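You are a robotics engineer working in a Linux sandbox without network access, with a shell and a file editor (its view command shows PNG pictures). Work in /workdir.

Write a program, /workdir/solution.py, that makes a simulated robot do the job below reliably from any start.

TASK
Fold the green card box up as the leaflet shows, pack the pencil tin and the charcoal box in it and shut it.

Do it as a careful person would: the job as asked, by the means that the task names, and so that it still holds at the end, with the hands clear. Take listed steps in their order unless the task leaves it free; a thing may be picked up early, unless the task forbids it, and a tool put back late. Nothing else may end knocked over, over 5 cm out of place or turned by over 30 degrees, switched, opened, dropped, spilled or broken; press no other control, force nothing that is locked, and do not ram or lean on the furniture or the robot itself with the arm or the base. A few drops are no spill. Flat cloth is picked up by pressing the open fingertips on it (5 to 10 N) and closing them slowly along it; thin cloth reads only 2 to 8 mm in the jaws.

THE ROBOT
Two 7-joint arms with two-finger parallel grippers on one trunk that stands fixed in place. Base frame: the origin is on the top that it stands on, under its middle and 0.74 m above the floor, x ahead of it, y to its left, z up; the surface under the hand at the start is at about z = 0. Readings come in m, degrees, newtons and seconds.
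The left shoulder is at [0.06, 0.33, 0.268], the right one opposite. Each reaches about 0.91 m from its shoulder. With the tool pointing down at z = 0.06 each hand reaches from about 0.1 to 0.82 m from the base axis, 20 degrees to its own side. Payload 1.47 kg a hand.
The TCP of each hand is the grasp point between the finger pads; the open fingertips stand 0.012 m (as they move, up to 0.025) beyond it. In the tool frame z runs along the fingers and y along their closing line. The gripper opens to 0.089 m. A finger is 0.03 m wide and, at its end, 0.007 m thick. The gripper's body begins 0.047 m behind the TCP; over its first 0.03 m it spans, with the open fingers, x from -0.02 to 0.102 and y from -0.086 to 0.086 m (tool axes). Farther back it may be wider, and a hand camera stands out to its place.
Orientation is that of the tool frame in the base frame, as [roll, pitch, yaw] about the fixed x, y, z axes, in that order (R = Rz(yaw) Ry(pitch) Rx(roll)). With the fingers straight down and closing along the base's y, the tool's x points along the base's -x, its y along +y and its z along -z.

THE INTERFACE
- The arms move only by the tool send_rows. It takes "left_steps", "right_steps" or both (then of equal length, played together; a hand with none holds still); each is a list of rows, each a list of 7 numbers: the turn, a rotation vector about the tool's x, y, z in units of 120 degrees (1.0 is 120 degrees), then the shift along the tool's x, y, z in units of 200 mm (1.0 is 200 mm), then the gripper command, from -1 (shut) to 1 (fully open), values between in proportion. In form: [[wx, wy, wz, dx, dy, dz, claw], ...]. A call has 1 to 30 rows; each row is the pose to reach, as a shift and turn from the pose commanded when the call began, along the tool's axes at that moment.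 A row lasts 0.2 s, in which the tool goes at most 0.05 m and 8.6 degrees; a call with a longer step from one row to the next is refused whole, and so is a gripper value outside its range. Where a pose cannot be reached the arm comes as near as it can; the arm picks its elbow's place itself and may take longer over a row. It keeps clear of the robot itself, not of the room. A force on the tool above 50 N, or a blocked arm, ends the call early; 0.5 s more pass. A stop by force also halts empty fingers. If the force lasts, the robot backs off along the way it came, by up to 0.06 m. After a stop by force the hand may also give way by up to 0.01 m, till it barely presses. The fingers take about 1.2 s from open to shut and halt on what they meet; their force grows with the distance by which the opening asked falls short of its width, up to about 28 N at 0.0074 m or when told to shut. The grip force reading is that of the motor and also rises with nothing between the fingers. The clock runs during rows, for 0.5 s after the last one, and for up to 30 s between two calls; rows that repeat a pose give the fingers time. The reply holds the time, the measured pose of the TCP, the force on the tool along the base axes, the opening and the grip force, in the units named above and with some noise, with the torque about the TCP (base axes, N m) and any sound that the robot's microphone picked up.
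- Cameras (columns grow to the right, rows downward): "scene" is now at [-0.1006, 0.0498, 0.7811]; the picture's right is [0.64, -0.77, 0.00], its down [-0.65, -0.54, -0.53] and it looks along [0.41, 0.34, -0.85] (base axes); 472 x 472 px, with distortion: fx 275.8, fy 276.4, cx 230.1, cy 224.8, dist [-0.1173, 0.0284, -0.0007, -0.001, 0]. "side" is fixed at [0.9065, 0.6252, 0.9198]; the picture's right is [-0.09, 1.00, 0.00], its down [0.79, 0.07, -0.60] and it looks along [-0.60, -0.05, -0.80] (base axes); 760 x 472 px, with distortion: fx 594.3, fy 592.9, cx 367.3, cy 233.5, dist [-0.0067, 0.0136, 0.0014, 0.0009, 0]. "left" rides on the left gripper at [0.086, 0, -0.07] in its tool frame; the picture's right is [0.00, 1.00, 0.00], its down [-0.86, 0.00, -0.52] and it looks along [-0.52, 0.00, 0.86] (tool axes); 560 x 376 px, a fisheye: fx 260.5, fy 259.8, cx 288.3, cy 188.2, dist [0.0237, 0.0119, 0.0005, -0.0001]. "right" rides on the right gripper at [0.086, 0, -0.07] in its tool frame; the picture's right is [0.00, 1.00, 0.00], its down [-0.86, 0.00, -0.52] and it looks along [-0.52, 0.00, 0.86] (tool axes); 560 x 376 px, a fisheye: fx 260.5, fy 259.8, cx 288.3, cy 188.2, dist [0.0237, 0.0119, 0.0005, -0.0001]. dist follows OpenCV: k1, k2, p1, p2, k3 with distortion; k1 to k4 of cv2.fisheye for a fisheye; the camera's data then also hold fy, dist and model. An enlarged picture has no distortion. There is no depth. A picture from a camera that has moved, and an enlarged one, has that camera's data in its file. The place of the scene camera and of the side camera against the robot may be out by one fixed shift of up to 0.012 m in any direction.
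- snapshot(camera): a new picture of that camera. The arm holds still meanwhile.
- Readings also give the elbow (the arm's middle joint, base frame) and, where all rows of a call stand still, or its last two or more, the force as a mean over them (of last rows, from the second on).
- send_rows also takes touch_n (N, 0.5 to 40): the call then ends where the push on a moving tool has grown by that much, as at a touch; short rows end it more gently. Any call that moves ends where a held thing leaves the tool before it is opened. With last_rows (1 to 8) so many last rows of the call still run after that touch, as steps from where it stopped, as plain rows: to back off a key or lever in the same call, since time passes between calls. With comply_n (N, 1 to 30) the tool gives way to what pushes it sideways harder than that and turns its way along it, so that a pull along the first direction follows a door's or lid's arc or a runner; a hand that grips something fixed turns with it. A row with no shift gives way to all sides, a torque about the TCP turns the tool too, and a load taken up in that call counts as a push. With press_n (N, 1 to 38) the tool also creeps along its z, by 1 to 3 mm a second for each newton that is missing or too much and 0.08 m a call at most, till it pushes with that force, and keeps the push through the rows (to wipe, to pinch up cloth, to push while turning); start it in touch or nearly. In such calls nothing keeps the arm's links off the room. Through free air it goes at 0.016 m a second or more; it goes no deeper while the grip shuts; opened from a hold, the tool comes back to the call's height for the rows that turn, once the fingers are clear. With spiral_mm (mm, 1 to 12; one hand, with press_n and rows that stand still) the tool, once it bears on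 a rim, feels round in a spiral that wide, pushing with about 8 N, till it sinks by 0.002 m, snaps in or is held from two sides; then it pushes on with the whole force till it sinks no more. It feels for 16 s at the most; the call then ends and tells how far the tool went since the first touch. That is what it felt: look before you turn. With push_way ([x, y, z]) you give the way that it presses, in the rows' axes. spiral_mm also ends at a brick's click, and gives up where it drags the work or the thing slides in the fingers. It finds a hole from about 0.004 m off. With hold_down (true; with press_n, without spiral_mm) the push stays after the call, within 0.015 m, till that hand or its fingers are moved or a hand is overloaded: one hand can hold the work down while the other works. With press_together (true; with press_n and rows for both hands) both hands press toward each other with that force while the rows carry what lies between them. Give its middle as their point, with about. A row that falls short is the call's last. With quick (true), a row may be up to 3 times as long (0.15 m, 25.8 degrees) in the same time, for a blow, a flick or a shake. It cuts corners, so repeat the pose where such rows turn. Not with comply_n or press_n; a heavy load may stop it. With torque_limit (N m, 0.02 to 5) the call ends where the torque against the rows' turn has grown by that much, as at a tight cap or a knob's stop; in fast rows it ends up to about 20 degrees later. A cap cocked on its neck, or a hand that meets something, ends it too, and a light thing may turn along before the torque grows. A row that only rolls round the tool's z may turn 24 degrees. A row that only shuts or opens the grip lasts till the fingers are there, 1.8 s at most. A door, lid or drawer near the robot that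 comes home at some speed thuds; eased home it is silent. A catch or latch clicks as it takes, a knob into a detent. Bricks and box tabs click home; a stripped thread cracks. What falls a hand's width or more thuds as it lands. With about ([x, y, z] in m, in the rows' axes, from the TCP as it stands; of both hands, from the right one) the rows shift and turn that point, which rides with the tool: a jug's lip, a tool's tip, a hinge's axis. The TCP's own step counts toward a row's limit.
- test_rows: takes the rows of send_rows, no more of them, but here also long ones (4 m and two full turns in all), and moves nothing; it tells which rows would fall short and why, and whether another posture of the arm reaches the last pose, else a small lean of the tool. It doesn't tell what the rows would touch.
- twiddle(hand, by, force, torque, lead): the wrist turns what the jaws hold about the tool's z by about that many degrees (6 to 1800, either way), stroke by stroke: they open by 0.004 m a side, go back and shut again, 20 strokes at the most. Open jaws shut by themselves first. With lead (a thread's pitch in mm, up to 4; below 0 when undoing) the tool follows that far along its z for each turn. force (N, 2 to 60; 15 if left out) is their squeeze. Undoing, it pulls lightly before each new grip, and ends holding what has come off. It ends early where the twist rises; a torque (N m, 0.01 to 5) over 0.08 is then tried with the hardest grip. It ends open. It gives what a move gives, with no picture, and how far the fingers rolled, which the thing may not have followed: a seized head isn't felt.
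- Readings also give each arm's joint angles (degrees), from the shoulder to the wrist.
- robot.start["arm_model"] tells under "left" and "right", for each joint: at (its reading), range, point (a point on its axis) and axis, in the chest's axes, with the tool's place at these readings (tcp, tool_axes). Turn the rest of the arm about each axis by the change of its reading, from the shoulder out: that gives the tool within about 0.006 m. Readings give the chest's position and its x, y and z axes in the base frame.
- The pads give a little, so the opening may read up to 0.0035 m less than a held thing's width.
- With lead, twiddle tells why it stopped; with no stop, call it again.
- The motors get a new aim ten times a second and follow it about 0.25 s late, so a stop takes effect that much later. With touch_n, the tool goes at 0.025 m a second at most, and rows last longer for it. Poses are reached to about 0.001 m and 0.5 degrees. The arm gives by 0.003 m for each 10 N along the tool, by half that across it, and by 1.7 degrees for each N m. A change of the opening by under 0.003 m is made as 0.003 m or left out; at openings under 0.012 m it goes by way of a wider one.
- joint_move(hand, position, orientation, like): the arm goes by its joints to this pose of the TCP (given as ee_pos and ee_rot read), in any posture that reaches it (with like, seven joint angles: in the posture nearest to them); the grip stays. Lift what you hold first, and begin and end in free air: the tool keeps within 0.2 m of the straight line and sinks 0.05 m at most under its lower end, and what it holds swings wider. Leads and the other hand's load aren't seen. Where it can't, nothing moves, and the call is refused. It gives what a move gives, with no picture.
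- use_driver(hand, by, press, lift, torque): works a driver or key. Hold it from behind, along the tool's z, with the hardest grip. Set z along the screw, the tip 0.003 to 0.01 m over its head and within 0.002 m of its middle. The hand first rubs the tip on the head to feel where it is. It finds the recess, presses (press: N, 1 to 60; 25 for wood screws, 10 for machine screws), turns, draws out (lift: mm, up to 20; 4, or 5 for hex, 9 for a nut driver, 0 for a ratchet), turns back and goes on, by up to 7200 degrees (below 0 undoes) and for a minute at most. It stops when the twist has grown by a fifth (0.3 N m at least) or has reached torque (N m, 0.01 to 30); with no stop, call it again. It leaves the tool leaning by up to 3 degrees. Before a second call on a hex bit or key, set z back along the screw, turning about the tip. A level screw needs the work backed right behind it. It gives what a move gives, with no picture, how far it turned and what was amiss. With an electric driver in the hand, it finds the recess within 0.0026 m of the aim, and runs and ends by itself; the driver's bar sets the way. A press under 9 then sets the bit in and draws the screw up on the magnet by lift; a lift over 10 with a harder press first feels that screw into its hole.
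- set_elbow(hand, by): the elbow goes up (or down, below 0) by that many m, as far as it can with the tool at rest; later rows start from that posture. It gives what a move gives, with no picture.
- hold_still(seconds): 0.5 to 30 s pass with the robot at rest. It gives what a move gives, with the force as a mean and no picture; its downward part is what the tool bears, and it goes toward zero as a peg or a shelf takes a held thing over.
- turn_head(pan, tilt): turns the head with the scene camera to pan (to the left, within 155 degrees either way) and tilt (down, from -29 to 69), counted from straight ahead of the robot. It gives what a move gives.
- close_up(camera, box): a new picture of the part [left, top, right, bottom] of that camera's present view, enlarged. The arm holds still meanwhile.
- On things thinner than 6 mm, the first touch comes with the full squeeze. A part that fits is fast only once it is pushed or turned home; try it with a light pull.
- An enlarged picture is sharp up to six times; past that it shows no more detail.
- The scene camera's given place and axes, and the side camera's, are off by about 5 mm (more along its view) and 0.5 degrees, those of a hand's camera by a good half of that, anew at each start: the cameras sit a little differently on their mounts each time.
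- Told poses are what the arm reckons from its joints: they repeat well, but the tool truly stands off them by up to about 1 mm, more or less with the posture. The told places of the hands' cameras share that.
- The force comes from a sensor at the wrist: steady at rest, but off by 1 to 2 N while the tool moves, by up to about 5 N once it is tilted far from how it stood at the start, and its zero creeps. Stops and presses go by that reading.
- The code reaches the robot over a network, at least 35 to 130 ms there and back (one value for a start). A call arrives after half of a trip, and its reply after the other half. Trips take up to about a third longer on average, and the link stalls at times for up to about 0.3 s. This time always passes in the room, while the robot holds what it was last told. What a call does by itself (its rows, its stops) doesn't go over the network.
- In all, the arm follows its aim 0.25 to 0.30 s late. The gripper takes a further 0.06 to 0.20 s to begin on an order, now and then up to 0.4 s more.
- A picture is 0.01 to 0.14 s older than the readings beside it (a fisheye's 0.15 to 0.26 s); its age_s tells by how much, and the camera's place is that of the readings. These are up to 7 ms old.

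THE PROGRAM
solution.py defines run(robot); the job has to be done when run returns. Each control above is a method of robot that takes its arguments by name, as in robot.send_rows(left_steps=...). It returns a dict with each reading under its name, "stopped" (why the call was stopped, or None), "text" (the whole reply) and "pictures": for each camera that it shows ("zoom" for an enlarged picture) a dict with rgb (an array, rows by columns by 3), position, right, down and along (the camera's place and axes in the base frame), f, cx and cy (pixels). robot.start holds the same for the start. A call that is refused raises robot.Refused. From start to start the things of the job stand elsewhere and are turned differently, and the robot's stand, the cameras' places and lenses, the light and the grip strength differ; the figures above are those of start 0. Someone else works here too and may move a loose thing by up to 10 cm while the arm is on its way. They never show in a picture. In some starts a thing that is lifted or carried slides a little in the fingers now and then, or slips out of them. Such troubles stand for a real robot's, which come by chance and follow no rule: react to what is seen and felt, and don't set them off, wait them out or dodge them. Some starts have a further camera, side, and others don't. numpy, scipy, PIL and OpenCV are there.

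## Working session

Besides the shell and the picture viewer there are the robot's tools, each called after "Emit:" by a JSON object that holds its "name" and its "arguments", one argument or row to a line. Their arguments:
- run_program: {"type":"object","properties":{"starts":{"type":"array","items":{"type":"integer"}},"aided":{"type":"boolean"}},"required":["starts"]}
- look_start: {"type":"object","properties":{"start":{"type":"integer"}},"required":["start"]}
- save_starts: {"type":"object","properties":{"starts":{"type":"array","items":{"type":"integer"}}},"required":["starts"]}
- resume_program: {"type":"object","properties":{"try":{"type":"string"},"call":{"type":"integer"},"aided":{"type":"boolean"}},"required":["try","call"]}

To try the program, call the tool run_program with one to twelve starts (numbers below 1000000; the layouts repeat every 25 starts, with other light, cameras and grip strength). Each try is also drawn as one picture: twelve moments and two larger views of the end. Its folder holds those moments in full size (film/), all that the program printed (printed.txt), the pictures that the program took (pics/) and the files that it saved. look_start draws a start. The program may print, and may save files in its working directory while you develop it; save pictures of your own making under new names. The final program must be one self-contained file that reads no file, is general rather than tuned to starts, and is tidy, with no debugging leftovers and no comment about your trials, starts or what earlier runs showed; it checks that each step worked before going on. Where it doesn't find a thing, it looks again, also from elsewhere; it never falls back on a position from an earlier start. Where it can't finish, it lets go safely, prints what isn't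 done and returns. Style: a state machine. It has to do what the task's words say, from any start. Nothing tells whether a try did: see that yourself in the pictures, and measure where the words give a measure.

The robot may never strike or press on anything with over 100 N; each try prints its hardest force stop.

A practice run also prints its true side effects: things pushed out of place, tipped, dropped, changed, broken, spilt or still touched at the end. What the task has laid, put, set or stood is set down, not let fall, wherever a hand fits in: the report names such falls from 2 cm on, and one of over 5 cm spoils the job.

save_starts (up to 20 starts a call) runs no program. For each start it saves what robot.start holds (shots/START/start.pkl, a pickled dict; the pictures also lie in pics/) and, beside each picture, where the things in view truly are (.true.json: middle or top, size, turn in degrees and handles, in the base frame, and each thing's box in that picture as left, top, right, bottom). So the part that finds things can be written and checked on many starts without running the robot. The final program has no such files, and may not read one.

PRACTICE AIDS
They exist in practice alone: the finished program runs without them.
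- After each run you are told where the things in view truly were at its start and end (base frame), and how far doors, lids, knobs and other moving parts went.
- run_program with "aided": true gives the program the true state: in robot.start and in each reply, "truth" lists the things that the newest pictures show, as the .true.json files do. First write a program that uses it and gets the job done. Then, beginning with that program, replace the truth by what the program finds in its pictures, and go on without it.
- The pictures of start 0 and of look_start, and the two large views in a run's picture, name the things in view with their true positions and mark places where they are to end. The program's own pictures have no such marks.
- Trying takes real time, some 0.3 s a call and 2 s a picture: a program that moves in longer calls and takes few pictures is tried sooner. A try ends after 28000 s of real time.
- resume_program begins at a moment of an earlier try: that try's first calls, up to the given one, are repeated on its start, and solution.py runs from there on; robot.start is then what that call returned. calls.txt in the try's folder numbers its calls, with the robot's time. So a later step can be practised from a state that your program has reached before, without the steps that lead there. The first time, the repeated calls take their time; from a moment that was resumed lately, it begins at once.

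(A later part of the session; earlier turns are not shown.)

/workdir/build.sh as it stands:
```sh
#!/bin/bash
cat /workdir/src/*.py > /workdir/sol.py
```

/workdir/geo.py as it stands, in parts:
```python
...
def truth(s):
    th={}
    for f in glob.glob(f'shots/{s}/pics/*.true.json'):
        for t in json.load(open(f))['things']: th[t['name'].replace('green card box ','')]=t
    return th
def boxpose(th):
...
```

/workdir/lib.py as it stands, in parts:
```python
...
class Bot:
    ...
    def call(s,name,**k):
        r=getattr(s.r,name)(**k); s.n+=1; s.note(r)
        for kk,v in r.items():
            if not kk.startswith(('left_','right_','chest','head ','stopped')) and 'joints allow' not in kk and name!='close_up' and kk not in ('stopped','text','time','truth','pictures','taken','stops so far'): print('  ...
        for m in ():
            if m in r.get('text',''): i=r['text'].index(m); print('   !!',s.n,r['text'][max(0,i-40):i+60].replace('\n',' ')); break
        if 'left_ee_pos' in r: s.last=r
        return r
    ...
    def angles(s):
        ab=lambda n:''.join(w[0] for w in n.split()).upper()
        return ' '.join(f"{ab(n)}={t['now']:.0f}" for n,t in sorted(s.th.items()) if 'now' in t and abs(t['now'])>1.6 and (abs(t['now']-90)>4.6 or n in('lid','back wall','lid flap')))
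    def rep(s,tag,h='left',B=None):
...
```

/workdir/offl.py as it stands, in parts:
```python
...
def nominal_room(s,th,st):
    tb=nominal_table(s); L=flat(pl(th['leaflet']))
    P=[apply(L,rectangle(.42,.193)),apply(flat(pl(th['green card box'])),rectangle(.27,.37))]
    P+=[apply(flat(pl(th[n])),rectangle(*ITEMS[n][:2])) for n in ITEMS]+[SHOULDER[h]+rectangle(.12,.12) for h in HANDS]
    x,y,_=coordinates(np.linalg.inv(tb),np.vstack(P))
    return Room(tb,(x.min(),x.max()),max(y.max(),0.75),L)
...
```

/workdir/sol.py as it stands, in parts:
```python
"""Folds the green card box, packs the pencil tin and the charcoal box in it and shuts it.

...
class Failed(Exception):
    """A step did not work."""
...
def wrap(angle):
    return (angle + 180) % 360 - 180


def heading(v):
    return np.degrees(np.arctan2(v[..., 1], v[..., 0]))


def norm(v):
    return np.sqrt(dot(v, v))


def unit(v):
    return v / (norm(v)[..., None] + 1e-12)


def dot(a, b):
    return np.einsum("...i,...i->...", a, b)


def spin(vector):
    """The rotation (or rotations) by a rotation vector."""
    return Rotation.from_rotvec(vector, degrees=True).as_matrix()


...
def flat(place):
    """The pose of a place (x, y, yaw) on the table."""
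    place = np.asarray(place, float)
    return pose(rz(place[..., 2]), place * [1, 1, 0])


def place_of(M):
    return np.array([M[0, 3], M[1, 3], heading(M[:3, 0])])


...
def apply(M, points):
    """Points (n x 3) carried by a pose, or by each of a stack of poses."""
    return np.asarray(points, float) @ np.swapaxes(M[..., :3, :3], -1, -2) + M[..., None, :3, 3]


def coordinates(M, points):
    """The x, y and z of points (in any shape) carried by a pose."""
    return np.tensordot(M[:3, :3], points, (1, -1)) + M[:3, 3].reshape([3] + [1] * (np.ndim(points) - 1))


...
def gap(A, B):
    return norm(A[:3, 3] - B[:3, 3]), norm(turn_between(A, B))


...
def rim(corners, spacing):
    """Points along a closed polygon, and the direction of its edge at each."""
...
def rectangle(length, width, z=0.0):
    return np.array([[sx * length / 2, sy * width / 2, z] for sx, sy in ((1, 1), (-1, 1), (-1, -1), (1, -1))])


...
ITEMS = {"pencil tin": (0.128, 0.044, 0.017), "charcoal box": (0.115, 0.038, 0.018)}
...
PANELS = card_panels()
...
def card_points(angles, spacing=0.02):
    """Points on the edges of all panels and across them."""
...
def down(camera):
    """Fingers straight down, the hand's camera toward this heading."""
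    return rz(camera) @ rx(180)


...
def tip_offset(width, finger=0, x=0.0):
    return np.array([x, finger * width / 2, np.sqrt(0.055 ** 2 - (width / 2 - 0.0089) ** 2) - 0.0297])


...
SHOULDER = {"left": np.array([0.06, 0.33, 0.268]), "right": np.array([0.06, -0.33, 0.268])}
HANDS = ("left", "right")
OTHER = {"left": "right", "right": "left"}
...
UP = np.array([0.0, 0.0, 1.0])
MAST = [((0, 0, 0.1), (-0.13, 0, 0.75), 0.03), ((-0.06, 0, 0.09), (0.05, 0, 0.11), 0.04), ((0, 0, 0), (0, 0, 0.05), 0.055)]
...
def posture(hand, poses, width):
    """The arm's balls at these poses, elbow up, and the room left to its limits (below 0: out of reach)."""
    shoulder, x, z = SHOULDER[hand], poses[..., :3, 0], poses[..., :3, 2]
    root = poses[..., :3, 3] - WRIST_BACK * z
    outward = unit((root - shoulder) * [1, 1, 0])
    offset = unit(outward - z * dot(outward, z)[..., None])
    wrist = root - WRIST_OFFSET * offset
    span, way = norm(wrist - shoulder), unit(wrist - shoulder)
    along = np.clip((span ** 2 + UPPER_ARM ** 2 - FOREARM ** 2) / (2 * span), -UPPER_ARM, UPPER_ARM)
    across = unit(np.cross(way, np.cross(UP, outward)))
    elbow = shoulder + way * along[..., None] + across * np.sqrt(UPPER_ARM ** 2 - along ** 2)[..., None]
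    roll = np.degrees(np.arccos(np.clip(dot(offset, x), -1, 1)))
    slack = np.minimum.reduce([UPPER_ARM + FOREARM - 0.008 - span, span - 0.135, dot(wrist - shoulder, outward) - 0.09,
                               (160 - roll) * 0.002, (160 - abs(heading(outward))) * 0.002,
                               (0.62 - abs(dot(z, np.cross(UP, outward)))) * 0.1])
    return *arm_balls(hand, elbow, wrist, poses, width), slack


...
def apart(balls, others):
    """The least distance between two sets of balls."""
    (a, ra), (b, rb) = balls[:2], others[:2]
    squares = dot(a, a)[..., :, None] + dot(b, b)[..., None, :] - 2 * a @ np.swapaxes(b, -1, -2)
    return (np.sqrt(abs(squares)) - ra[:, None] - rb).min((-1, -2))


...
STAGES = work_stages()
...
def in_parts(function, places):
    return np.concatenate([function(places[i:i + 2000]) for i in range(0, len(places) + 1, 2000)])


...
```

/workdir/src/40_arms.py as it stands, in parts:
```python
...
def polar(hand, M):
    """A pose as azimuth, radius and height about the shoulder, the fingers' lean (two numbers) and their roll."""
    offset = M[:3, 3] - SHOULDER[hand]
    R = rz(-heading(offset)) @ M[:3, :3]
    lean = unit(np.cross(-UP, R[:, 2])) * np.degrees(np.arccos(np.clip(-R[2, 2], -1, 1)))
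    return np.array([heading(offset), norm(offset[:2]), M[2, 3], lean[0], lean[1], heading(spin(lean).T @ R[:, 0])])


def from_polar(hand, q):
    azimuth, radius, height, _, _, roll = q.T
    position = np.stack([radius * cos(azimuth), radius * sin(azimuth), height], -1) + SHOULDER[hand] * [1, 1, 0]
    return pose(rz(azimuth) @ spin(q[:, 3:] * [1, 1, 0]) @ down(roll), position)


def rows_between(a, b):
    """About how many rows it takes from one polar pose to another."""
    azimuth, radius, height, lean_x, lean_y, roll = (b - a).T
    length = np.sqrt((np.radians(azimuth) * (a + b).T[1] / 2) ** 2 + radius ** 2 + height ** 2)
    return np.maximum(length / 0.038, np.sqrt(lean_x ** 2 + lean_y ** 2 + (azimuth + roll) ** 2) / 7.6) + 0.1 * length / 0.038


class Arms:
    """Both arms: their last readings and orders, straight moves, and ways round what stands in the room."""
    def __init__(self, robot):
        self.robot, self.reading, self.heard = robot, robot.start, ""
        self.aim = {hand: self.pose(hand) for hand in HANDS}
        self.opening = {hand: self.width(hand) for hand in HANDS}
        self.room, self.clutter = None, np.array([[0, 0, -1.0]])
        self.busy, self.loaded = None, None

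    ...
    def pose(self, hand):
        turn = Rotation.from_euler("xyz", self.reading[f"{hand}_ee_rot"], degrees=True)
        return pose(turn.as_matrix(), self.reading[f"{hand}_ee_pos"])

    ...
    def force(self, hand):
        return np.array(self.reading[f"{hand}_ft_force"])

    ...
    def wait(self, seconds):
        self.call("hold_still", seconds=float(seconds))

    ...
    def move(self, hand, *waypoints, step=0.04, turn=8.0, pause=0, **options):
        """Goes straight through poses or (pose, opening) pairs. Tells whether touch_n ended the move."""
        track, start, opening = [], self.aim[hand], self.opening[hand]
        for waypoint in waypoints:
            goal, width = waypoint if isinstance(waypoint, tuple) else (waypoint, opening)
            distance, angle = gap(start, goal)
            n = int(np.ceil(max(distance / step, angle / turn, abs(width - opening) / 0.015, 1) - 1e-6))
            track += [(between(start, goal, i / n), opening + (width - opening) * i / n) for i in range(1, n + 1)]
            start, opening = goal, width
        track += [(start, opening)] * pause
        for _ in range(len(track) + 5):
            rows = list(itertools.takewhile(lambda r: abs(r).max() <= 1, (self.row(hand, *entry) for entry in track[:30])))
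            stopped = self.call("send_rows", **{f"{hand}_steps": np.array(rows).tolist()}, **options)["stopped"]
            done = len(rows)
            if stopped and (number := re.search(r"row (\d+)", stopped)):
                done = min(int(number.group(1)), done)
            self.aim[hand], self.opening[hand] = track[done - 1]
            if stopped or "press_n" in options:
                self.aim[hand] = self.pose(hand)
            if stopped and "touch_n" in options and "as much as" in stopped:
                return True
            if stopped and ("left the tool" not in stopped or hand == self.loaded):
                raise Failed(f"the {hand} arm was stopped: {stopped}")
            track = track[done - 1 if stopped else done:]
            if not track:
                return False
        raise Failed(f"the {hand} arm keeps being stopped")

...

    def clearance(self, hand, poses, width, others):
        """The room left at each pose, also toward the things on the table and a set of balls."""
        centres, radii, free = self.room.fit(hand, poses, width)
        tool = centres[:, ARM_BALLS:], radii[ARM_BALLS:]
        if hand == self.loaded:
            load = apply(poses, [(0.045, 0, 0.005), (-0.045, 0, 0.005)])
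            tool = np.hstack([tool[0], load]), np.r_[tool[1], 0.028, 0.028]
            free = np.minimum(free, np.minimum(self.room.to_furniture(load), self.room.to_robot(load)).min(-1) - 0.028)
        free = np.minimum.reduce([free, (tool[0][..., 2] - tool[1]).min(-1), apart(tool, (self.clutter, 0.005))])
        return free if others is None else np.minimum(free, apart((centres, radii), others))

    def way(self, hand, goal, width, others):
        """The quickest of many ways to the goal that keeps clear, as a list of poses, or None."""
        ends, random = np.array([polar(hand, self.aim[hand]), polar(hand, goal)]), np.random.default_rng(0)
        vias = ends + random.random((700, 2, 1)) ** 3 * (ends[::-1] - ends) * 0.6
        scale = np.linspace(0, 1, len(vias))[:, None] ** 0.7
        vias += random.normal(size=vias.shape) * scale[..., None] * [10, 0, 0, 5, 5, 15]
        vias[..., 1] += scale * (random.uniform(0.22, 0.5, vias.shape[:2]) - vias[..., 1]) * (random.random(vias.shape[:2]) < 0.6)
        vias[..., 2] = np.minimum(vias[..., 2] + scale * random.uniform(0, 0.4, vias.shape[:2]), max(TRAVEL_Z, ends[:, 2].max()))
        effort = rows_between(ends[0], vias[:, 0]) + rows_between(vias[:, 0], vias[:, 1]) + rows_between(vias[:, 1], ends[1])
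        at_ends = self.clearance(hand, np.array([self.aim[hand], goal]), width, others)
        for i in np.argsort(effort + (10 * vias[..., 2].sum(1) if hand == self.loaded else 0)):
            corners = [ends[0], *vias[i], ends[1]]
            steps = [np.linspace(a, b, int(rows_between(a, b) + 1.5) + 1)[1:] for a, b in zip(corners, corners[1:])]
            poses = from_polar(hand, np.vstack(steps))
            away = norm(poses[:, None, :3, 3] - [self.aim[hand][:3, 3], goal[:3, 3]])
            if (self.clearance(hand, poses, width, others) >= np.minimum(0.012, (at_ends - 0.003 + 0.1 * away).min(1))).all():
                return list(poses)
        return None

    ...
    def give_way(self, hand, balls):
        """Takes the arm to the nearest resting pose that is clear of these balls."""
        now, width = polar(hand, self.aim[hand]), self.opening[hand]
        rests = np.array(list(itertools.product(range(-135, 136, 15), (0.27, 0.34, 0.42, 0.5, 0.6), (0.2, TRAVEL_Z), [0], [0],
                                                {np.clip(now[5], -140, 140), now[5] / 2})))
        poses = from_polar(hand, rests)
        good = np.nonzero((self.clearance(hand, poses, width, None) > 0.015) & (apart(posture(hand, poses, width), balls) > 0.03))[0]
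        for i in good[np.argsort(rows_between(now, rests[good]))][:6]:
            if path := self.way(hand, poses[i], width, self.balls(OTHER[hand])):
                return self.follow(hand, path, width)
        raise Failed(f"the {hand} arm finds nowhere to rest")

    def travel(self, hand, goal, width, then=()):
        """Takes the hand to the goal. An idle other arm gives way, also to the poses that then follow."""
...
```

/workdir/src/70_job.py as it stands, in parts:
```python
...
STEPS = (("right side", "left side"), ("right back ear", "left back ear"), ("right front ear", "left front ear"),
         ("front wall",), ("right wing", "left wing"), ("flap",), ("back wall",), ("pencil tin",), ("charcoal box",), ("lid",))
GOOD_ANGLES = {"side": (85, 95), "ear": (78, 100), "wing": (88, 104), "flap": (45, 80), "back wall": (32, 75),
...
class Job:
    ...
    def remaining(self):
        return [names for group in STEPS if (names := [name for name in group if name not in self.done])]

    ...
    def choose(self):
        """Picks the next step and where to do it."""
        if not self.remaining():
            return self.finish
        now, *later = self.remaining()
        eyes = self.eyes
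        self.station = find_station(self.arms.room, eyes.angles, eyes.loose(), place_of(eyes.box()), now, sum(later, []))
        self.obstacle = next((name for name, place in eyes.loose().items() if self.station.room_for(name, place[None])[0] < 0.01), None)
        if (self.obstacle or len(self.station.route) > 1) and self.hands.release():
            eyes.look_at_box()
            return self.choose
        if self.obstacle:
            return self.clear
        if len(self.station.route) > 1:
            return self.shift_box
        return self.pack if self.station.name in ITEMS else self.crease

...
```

```bash
cd /workdir && sed -i '/goal += self.eyes.shortfall/d' src/60_skills.py && sed -i 's/self.room, self.clutter = None, np.array(\[\[0, 0, -1.0\]\])/self.room, self.clutter = None, None/; s/apart(tool, (self.clutter, 0.005))/apart(tool, (clutter, 0.005))/; s/def clearance(self, hand, poses, width, others):/def clearance(self, hand, poses, width, clutter, others):/' src/40_arms.py && python3 - <<'EOF'
s=open('/workdir/src/40_arms.py').read()
s=s.replace("self.clearance(hand, np.array([self.aim[hand], goal]), width, others)","self.clearance(hand, np.array([self.aim[hand], goal]), width, clutter, others)")
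s=s.replace("(self.clearance(hand, poses, width, others) >= np.minimum(0.012, (at_ends - 0.003 + 0.1 * away).min(1))).all()","(self.clearance(hand, poses, width, clutter, others) >= np.minimum(0.012, (at_ends - 0.003 + 0.1 * away).min(1))).all()")
s=s.replace("        at_ends = self","        clutter = self.clutter()\n        at_ends = self")
s=s.replace("""        good = np.nonzero((self.clearance(hand, poses, width, None) > 0.015) & (apart(posture(hand, poses, width), balls) > 0.03))[0]""","""        good = np.nonzero(self.clearance(hand, poses, width, self.clutter(), None) > 0.015)[0]
        good = good[in_parts(lambda part: apart(posture(hand, part, width), balls), poses[good], 50) > 0.03]""")
open('/workdir/src/40_arms.py','w').write(s)
EOF
cat > src/50_shot.py <<'EOF'
# ---------------------------------------------------------------------------------- pictures

HAND_CAMERA = pose(np.array([[0, 1, 0], [-0.856, 0, -0.517], [-0.517, 0, 0.856]]).T, (0.086, 0, -0.07))


def fixed_balls():
    """Balls that cover the mast, the arms' columns and their base plates."""
    parts = MAST + [(SHOULDER[hand] * [1, 1, 0], SHOULDER[hand], 0.066) for hand in HANDS]
    balls = np.array([(*centre, radius) for a, b, radius in parts for centre in np.linspace(a, b, int(norm(np.subtract(b, a)) / radius) + 2)])
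    return balls[:, :3], balls[:, 3]


def joined(*sets):
    return np.vstack([balls[0] for balls in sets]), np.concatenate([balls[1] for balls in sets])


def hidden(eye, points, balls):
    """Whether a ball stands between the eye and each point. Balls at the eye itself don't count."""
    centres, radii = balls[0] - eye, balls[1]
    far = norm(centres) > np.maximum(radii + 0.005, 0.055)
    rays = points - eye
    along = np.clip(unit(rays) @ centres[far].T, 0, norm(rays)[..., None])
    return (dot(centres, centres)[far] - 2 * along * (unit(rays) @ centres[far].T) + along ** 2 < radii[far] ** 2).any(-1)


class Shot:
    """A picture, its camera's pose, and the balls of the robot that may hide things in it."""

    def __init__(self, picture, balls, hand=None):
        self.picture, self.balls, self.hand = picture, balls, hand
        axes = Rotation.from_matrix(np.array([picture["right"], picture["down"], picture["along"]]).T).as_matrix()
        self.told = self.camera = pose(axes, picture["position"])

    def project(self, points):
        """Columns and rows of the points, and whether they are in the picture."""
        picture, k = self.picture, self.picture.get("dist")
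        x, y, z = coordinates(np.linalg.inv(self.camera), points)
        off_axis = np.arctan2(np.hypot(x, y), z)
        if picture.get("model") == "fisheye":
            scale = off_axis * np.polyval([*k[::-1], 1], off_axis ** 2) / (np.hypot(x, y) + 1e-12)
            u, v, inside = x * scale, y * scale, off_axis < 1.1
        else:
            u, v, inside = x / np.maximum(z, 0.01), y / np.maximum(z, 0.01), off_axis < 0.93
            if k is not None:
                r2 = np.minimum(u * u + v * v, 2)
                scale = np.polyval([k[4], k[1], k[0], 1], r2)
                u, v = (u * scale + 2 * k[2] * u * v + k[3] * (r2 + 2 * u * u), v * scale + k[2] * (r2 + 2 * v * v) + 2 * k[3] * u * v)
        pixels = np.stack([picture["f"] * u + picture["cx"], picture.get("fy", picture["f"]) * v + picture["cy"]], -1)
        return pixels, inside & ((pixels > 2) & (pixels < np.array(picture["rgb"].shape[1::-1]) - 3)).all(-1)


EOF
cat > src/55_eyes.py <<'EOF'
class Eyes:
    """What is known of the box and the loose things, and the looks that keep it up to date."""

    def __init__(self, arms):
        self.arms, arms.clutter = arms, self.solid_points
        self.place, self.angles, self.items = None, dict.fromkeys(PANELS, 0.0), {}
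        self.packed, self.mounts, self.tied = set(), {}, None
        self.random = np.random.default_rng(0)

    def box(self):
        """The box's pose; while a hand holds it, it goes where that hand goes."""
        if not self.tied:
            return flat(self.place)
        hand, position = self.tied
        return flat(self.place + (self.arms.pose(hand)[:3, 3] - position) * [1, 1, 0])

    def tie(self, hand):
        if self.place is not None:
            self.place = place_of(self.box())
        self.tied = (hand, self.arms.pose(hand)[:3, 3]) if hand else None

    def loose(self):
        return {name: place for name, place in self.items.items() if name not in self.packed}

    def forget(self, name):
        self.packed.add(name)

    def remember(self, name, place):
        self.packed.discard(name)
        self.items[name] = place

    def solid_points(self, without=None):
        points = [np.array([[0, 0, -1.0]])]
        if self.place is not None:
            points.append(apply(self.box(), card_points(self.angles, 0.03)))
        points += [apply(flat(place), rim(rectangle(*ITEMS[name]), 0.02)[0]) for name, place in self.loose().items() if name != without]
        return np.vstack(points)

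    def shot(self, camera):
        picture = self.arms.call("snapshot", camera=camera)["pictures"][camera]
        return Shot(picture, joined(fixed_balls(), *map(self.arms.balls, HANDS)), camera if camera in HANDS else None)

    def view(self, points, hands=HANDS, rolls=(-150, 150)):
        """Takes a free hand to where its camera sees the points well, and takes a picture."""
        arms, options, count = self.arms, [], 250
        middle, size = points.mean(0), norm(points - points.mean(0)).max()
        for hand in (hand for hand in hands if hand != arms.busy):
            width, other = arms.opening[hand], arms.balls(OTHER[hand])
            R = down(heading(middle - SHOULDER[hand]) + self.random.uniform(*rolls, count))
            height = self.random.uniform(0.1, 0.14 + min(size, 0.18), count)
            position = middle * [1, 1, 0] + R[:, :, 0] * (0.4 * height[:, None] - 0.06) + self.random.normal(0, 0.06, (count, 3)) * [1, 1, 0]
            poses = pose(R, position + height[:, None] * UP)
            free = arms.clearance(hand, poses, width, self.solid_points(), other if arms.busy else None)
            for M in poses[free > 0.015]:
                camera, (centres, radii, _) = M @ HAND_CAMERA, posture(hand, M, width)
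                x, y, z = coordinates(np.linalg.inv(camera), points)
                seen = (abs(np.arctan2(x, z)) < 0.9) & (abs(np.arctan2(y, z)) < 0.62)
                seen &= ~hidden(camera[:3, 3], points, joined(fixed_balls(), other, (centres, radii)))
                worth = (seen * np.minimum(1, 0.2 / norm(points - camera[:3, 3])) ** 0.4).mean()
                worth += 0.15 * (hand in self.mounts) - 0.3 * (apart((centres, radii), other) < 0.015)
                options.append((worth - 0.004 * rows_between(polar(hand, arms.aim[hand]), polar(hand, M)), hand, M))
        if not options:
            raise Failed("no hand finds a place to look from")
        _, hand, M = max(options, key=lambda option: option[0])
        arms.travel(hand, M, arms.opening[hand])
        return self.shot(hand)


EOF
cat > dev.py <<'EOF'
"""development wrapper: logging, aided eyes, pickles for resuming"""
import sys,os,pickle,time,inspect,traceback
sys.path.insert(0,'/workdir')
import numpy as np, sol
from sol import *
from geo import boxpose
np.set_printoptions(precision=3,suppress=True,linewidth=250)
TH={}; N=[0]; JOB=[None]; T0=time.time()
NAME={'lid flap':'flap','right lid wing':'right wing','left lid wing':'left wing'}
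def note(r):
    for t in r.get('truth') or []: TH[t['name'].replace('green card box ','')]=t
def true_angles(): return {NAME.get(n,n):t['now'] for n,t in TH.items() if 'now' in t}
def true_place():
    c,a=boxpose(TH); y=TH['green card box']['yaw']; a=np.degrees(a)
    return np.array([*c,y+np.clip(wrap(a-y),-.5,.5)])
def pl(t): return np.array([*t['centre'][:2],t['yaw']])
ab=lambda n:''.join(w[0] for w in n.split()).upper()
last={}
def changed():
    out=[]
    for n,v in sorted(true_angles().items()):
        if abs(v-last.get(n,0))>0.9: out.append(f'{ab(n)}={v:.0f}'); last[n]=v
    return ' '.join(out)
def st(p): return f"({p[0]*1000:.0f},{p[1]*1000:.0f},{p[2]:.1f})"
_call=Arms.call
def call(self,control,**k):
    r=_call(self,control,**k); N[0]+=1; note(r)
    fr=[f for f in inspect.stack(0) if f.filename.endswith('sol.py')]
    who=[f for f in fr if f.function not in('call','move','wait','grip','lift','follow','arrive','shot')]
    tag='<'.join(f.function for f in who[:2])+f':{who[0].lineno}' if who else ''
    h=[x for x in HANDS if x+'_steps' in k]; s=f"  {N[0]} t={self.reading['time']:.0f} {control[:4]} {tag}"
    if h: LAST[0]=h[0]
    h=LAST[0]; j=JOB[0]
    if j and j.eyes.place is not None and control in('send_rows','hold_still'):
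        Bi=np.linalg.inv(j.eyes.box()); M=self.pose(h); w=self.width(h); t=apply(Bi@M,[tip_offset(w)])[0]*1000
        el=norm(posture(h,M,w)[0][2]-self.reading[h+'_elbow'])*1000
        s+=f" {h[0]} tip={np.round(t,1)} F={np.round(Bi[:3,:3]@self.force(h),1)} w={w*1000:.1f}"+(f" el={el:.0f}" if el>40 else '')
        if self.busy and self.busy!=h: s+=f" O={np.round(Bi[:3,:3]@self.force(self.busy)).astype(int)}"
    if TH: s+=' '+changed()
    for kk in r:
        if 'out of reach' in kk or kk=='heard': s+=f' !!{kk[:30]} {str(r[kk])[:30]}'
    if r.get('stopped') and 'as much as' not in r['stopped']: s+=' STOP '+r['stopped'][11:90]
    print(s); return r
LAST=['left']
Arms.call=call
def keep(shot,kind,eyes,**extra):
    pickle.dump(dict(picture=shot.picture,balls=shot.balls,hand=shot.hand,truth=dict(TH),kind=kind,place=place_of(eyes.box()) if eyes.place is not None else None,angles=dict(eyes.angles),reading={k:v for k,v in eyes.arms.reading.items() if k not in('pictures','text','truth')},**extra),open(f'shot_{N[0]:03d}.pkl','wb'))
class TrueEyes(Eyes):
    def survey(self):
        from offl import nominal_room
        c=TH['green card box']['centre']; s=1 if (c[1]<0 or c[0]<0.1) else 0
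        self.arms.room=nominal_room(s,TH,None); self.place=true_place(); self.items={n:pl(TH[n]) for n in ITEMS}
        keep(self.shot('scene'),'scene',self)
        pts=apply(self.box(),card_points(self.angles,0.05)); h=HANDS
        for rolls in((-100,-50),(-25,25),(50,100)):
            shot=self.view(pts,h,rolls); h=[shot.hand]; keep(shot,'calib',self)
        self.mounts[shot.hand]=1; self.place=true_place()
    def look_at_box(self,result={}):
        shot=self.view(apply(self.box(),card_points({**self.angles,**result},0.05))); keep(shot,'box',self,result=result)
        hand=self.tied[0] if self.tied else None
        self.tied=None; self.place=true_place(); self.tie(hand); self.angles.update(true_angles())
        for n in self.loose(): self.items[n]=pl(TH[n])
    def look_at_item(self,name,hand):
        shot=self.view(apply(flat(self.items[name]),rim(rectangle(*ITEMS[name]),0.02)[0]),[hand]); keep(shot,'item',self,name=name)
        self.items[name]=pl(TH[name])
    def check_packed(self,name,place):
        shot=self.view(apply(flat(place),rim(rectangle(*ITEMS[name]),0.02)[0])); keep(shot,'packed',self,name=name)
        print('PACKED',name,st(place_of(np.linalg.inv(flat(true_place()))@flat(pl(TH[name])))),TH[name]['centre'][2],TH[name]['tilt'])
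        self.place=true_place()
def dump(job,state):
    a=job.arms; keepers=(a.robot,a.reading); a.robot=None; a.reading={k:v for k,v in a.reading.items() if k!='pictures'}
    pickle.dump((job,state.__name__,N[0],dict(TH)),open(f'job_{N[0]:03d}.pkl','wb')); a.robot,a.reading=keepers
def main(robot,eyes=None,resume=None,until=None,tries=None,hook=None):
    note(robot.start)
    if eyes: sol.Eyes=eyes
    if resume:
        job,name,N[0],th=pickle.load(open(resume,'rb')); TH.update({**th,**TH}); job.arms.robot=robot; state=getattr(job,name)
    else: job=Job(robot); state=job.survey
    JOB[0]=job
    if hook: state=hook(job) or state
    while state:
        name=state.__name__; S=job.station
        if name=='choose': dump(job,state)
        elif S and name in('crease','pack','shift_box','clear'):
            print(f"# {N[0]} t={job.arms.reading['time']:.0f} {name} {job.obstacle or ''} [{S.name}] v{[x.needs[0].points[0].tolist() for x in STAGES[S.name]].index(S.stage.needs[0].points[0].tolist())} by {S.hands[1]} room={S.room*1000:.0f} at {st(place_of(job.eyes.box()))}"+(f" -> {st(S.place)}" if len(S.route)>1 else ''))
        if until and until in job.done: break
        try:
            t=time.process_time(); state=state()
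            if name=='check': print('# OK',S.name,{ab(n):round(job.eyes.angles[n]) for n in S.stage.result})
        except Failed as f:
            print(f'# TROUBLE at {N[0]} in {name}:',f); job.failures+=1
            state=job.recover if job.failures<(tries or TRIES) else job.finish if job.failures==(tries or TRIES) else None
        except Exception:
            print('# CRASH',traceback.format_exc()[-900:]); break
    print('# END missing',sum(job.remaining(),[]),f"t={job.arms.reading['time']:.0f} calls={N[0]} wall={time.time()-T0:.0f}")
def quiet(robot,**k):
    """full log to a file, only the headlines to the report"""
    import io,contextlib
    with open('log.txt','w',buffering=1) as f, contextlib.redirect_stdout(f): main(robot,**k)
    L=[l.strip() for l in open('log.txt') if l.startswith(('# TROUBLE','# END','# CRASH'))]
    print('\n'.join(L[-5:]))
EOF
./build.sh; cat > solution.py <<'EOF'
import sys; sys.path.insert(0,'/workdir')
import dev
def run(robot): dev.quiet(robot,eyes=dev.TrueEyes,tries=2)
EOF
cat > fake.py <<'EOF'
"""kinematic stand-in for the robot, to catch plain bugs"""
import sys,pickle,os; sys.path.insert(0,'/workdir')
import dev; from dev import *; from geo import truth
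class Fake:
    class Refused(Exception): pass
    def __init__(s,n):
        s.start=pickle.load(open(f'shots/{n}/start.pkl','rb')); s.start['truth']=list(truth(n).values()); s.r={k:v for k,v in s.start.items() if k not in('pictures','truth')}
        s.M={h:pose(Rotation.from_euler('xyz',s.r[h+'_ee_rot'],degrees=True).as_matrix(),s.r[h+'_ee_pos']) for h in HANDS}
    def hold_still(s,seconds): return dict(s.r)
    def snapshot(s,camera): return dict(s.r,pictures=s.start['pictures'])
    def send_rows(s,**k):
        for h in HANDS:
            if h+'_steps' in k:
                R=np.array(k[h+'_steps']); P=[s.M[h]]+[s.M[h]@pose(spin(r[:3]*120),r[3:6]*.2) for r in R]
                for a,b in zip(P,P[1:]): assert gap(a,b)[0]<.05 and gap(a,b)[1]<8.6,gap(a,b)
                M=s.M[h]=P[-1]; w=(R[-1,6]+1)*.0445; s.r['time']+=.2*len(R)+.6
                who=[f.function for f in inspect.stack(0)]
                if w<.001 and 'take_wall' in who: w=.003
                if w<.001 and ('pick' in who or 'put' in who): w=.04
                F=[0,0,26] if 'press_n' in k else [0,0,0]
                if 'fold' in who or 'front_wall' in who: F=s.M[h][:3,1]*5*np.sign(dot(s.M[h][:3,1],M[:3,3]-apply(JOB[0].eyes.box(),[(0,.235*('wing' in JOB[0].station.name),0)])[0]))
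                s.r.update({h+'_ee_pos':M[:3,3],h+'_ee_rot':Rotation.from_matrix(M[:3,:3]).as_euler('xyz',degrees=True),h+'_gripper_width':w,h+'_elbow':posture(h,M,w)[0][2],h+'_ft_force':F})
        return dict(s.r)
class E(TrueEyes):
    def look_at_box(self,result={}):
        self.view(apply(self.box(),card_points({**self.angles,**result},0.05))); self.angles.update(result)
    def look_at_item(self,name,hand): self.view(apply(flat(self.items[name]),rim(rectangle(*ITEMS[name]),0.02)[0]),[hand])
    def check_packed(self,n,p): pass
r=Fake(int(sys.argv[1])); os.makedirs('/tmp/fk',exist_ok=True); os.chdir('/tmp/fk'); dev.main(r,eyes=E,tries=2)
EOF
export OMP_NUM_THREADS=1 OPENBLAS_NUM_THREADS=1; python3 fake.py 6 > /tmp/f.txt 2>&1; grep -v '^  [0-9]' /tmp/f.txt | cut -c1-200
```

```text
# 8 t=13 crease  [right side] v0 by left room=22 at (297,447,127.1)
# OK right side {'RS': 87}
# 30 t=59 clear pencil tin [left side] v0 by left room=24 at (297,447,127.1) -> (377,507,134.6)
# 43 t=88 shift_box  [left side] v0 by left room=24 at (297,447,127.1) -> (397,467,127.1)
# 53 t=109 crease  [left side] v0 by left room=24 at (397,467,127.1)
# OK left side {'LS': 87}
# 72 t=149 crease  [left back ear] v0 by left room=23 at (397,467,127.1)
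# OK left back ear {'LBE': 86}
# 88 t=180 crease  [right back ear] v0 by left room=22 at (397,467,127.1)
# OK right back ear {'RBE': 86}
# 98 t=200 crease  [right front ear] v0 by left room=24 at (397,467,127.1)
# OK right front ear {'RFE': 86}
# 116 t=236 crease  [left front ear] v0 by left room=24 at (397,467,127.1)
# OK left front ear {'LFE': 86}
# 125 t=253 crease  [front wall] v0 by left room=16 at (397,467,127.1)
# OK front wall {'FW': 90, 'WT': 86, 'IW': 93, 'RS': 89, 'RFE': 89, 'LS': 89, 'LFE': 89}
# 148 t=302 crease  [left wing] v1 by right room=20 at (397,467,127.1)
# OK left wing {'LW': 92}
# 174 t=361 shift_box  [right wing] v0 by left room=24 at (397,467,127.1) -> (537,487,132.4)
# 183 t=382 crease  [right wing] v0 by left room=24 at (537,487,132.4)
# OK right wing {'RW': 92}
# 201 t=421 crease  [flap] v0 by right room=24 at (537,487,132.4)
# TROUBLE at 208 in crease: no hand finds a place to look from
# 212 t=446 crease  [flap] v0 by right room=24 at (537,487,132.4)
# TROUBLE at 216 in crease: no hand finds a place to look from
# END missing ['flap', 'back wall', 'pencil tin', 'charcoal box', 'lid'] t=460 calls=218 wall=20
```

```bash
cd /workdir && ls && wc -l src/*.py
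```

```text
__pycache__
build.sh
dev.py
exp_sides.py
fake.py
geo.py
hh.py
kin.py
lib.py
maps.py
mont.py
offl.py
p_test.py
pics
pr.sh
runs
shots
sol.py
solution.py
src
start0
steps.py
tab.py
  207 src/10_geometry.py
  101 src/20_room.py
  252 src/30_plan.py
  176 src/40_arms.py
   51 src/50_shot.py
   68 src/55_eyes.py
  360 src/60_skills.py
  173 src/70_job.py
 1388 total
```

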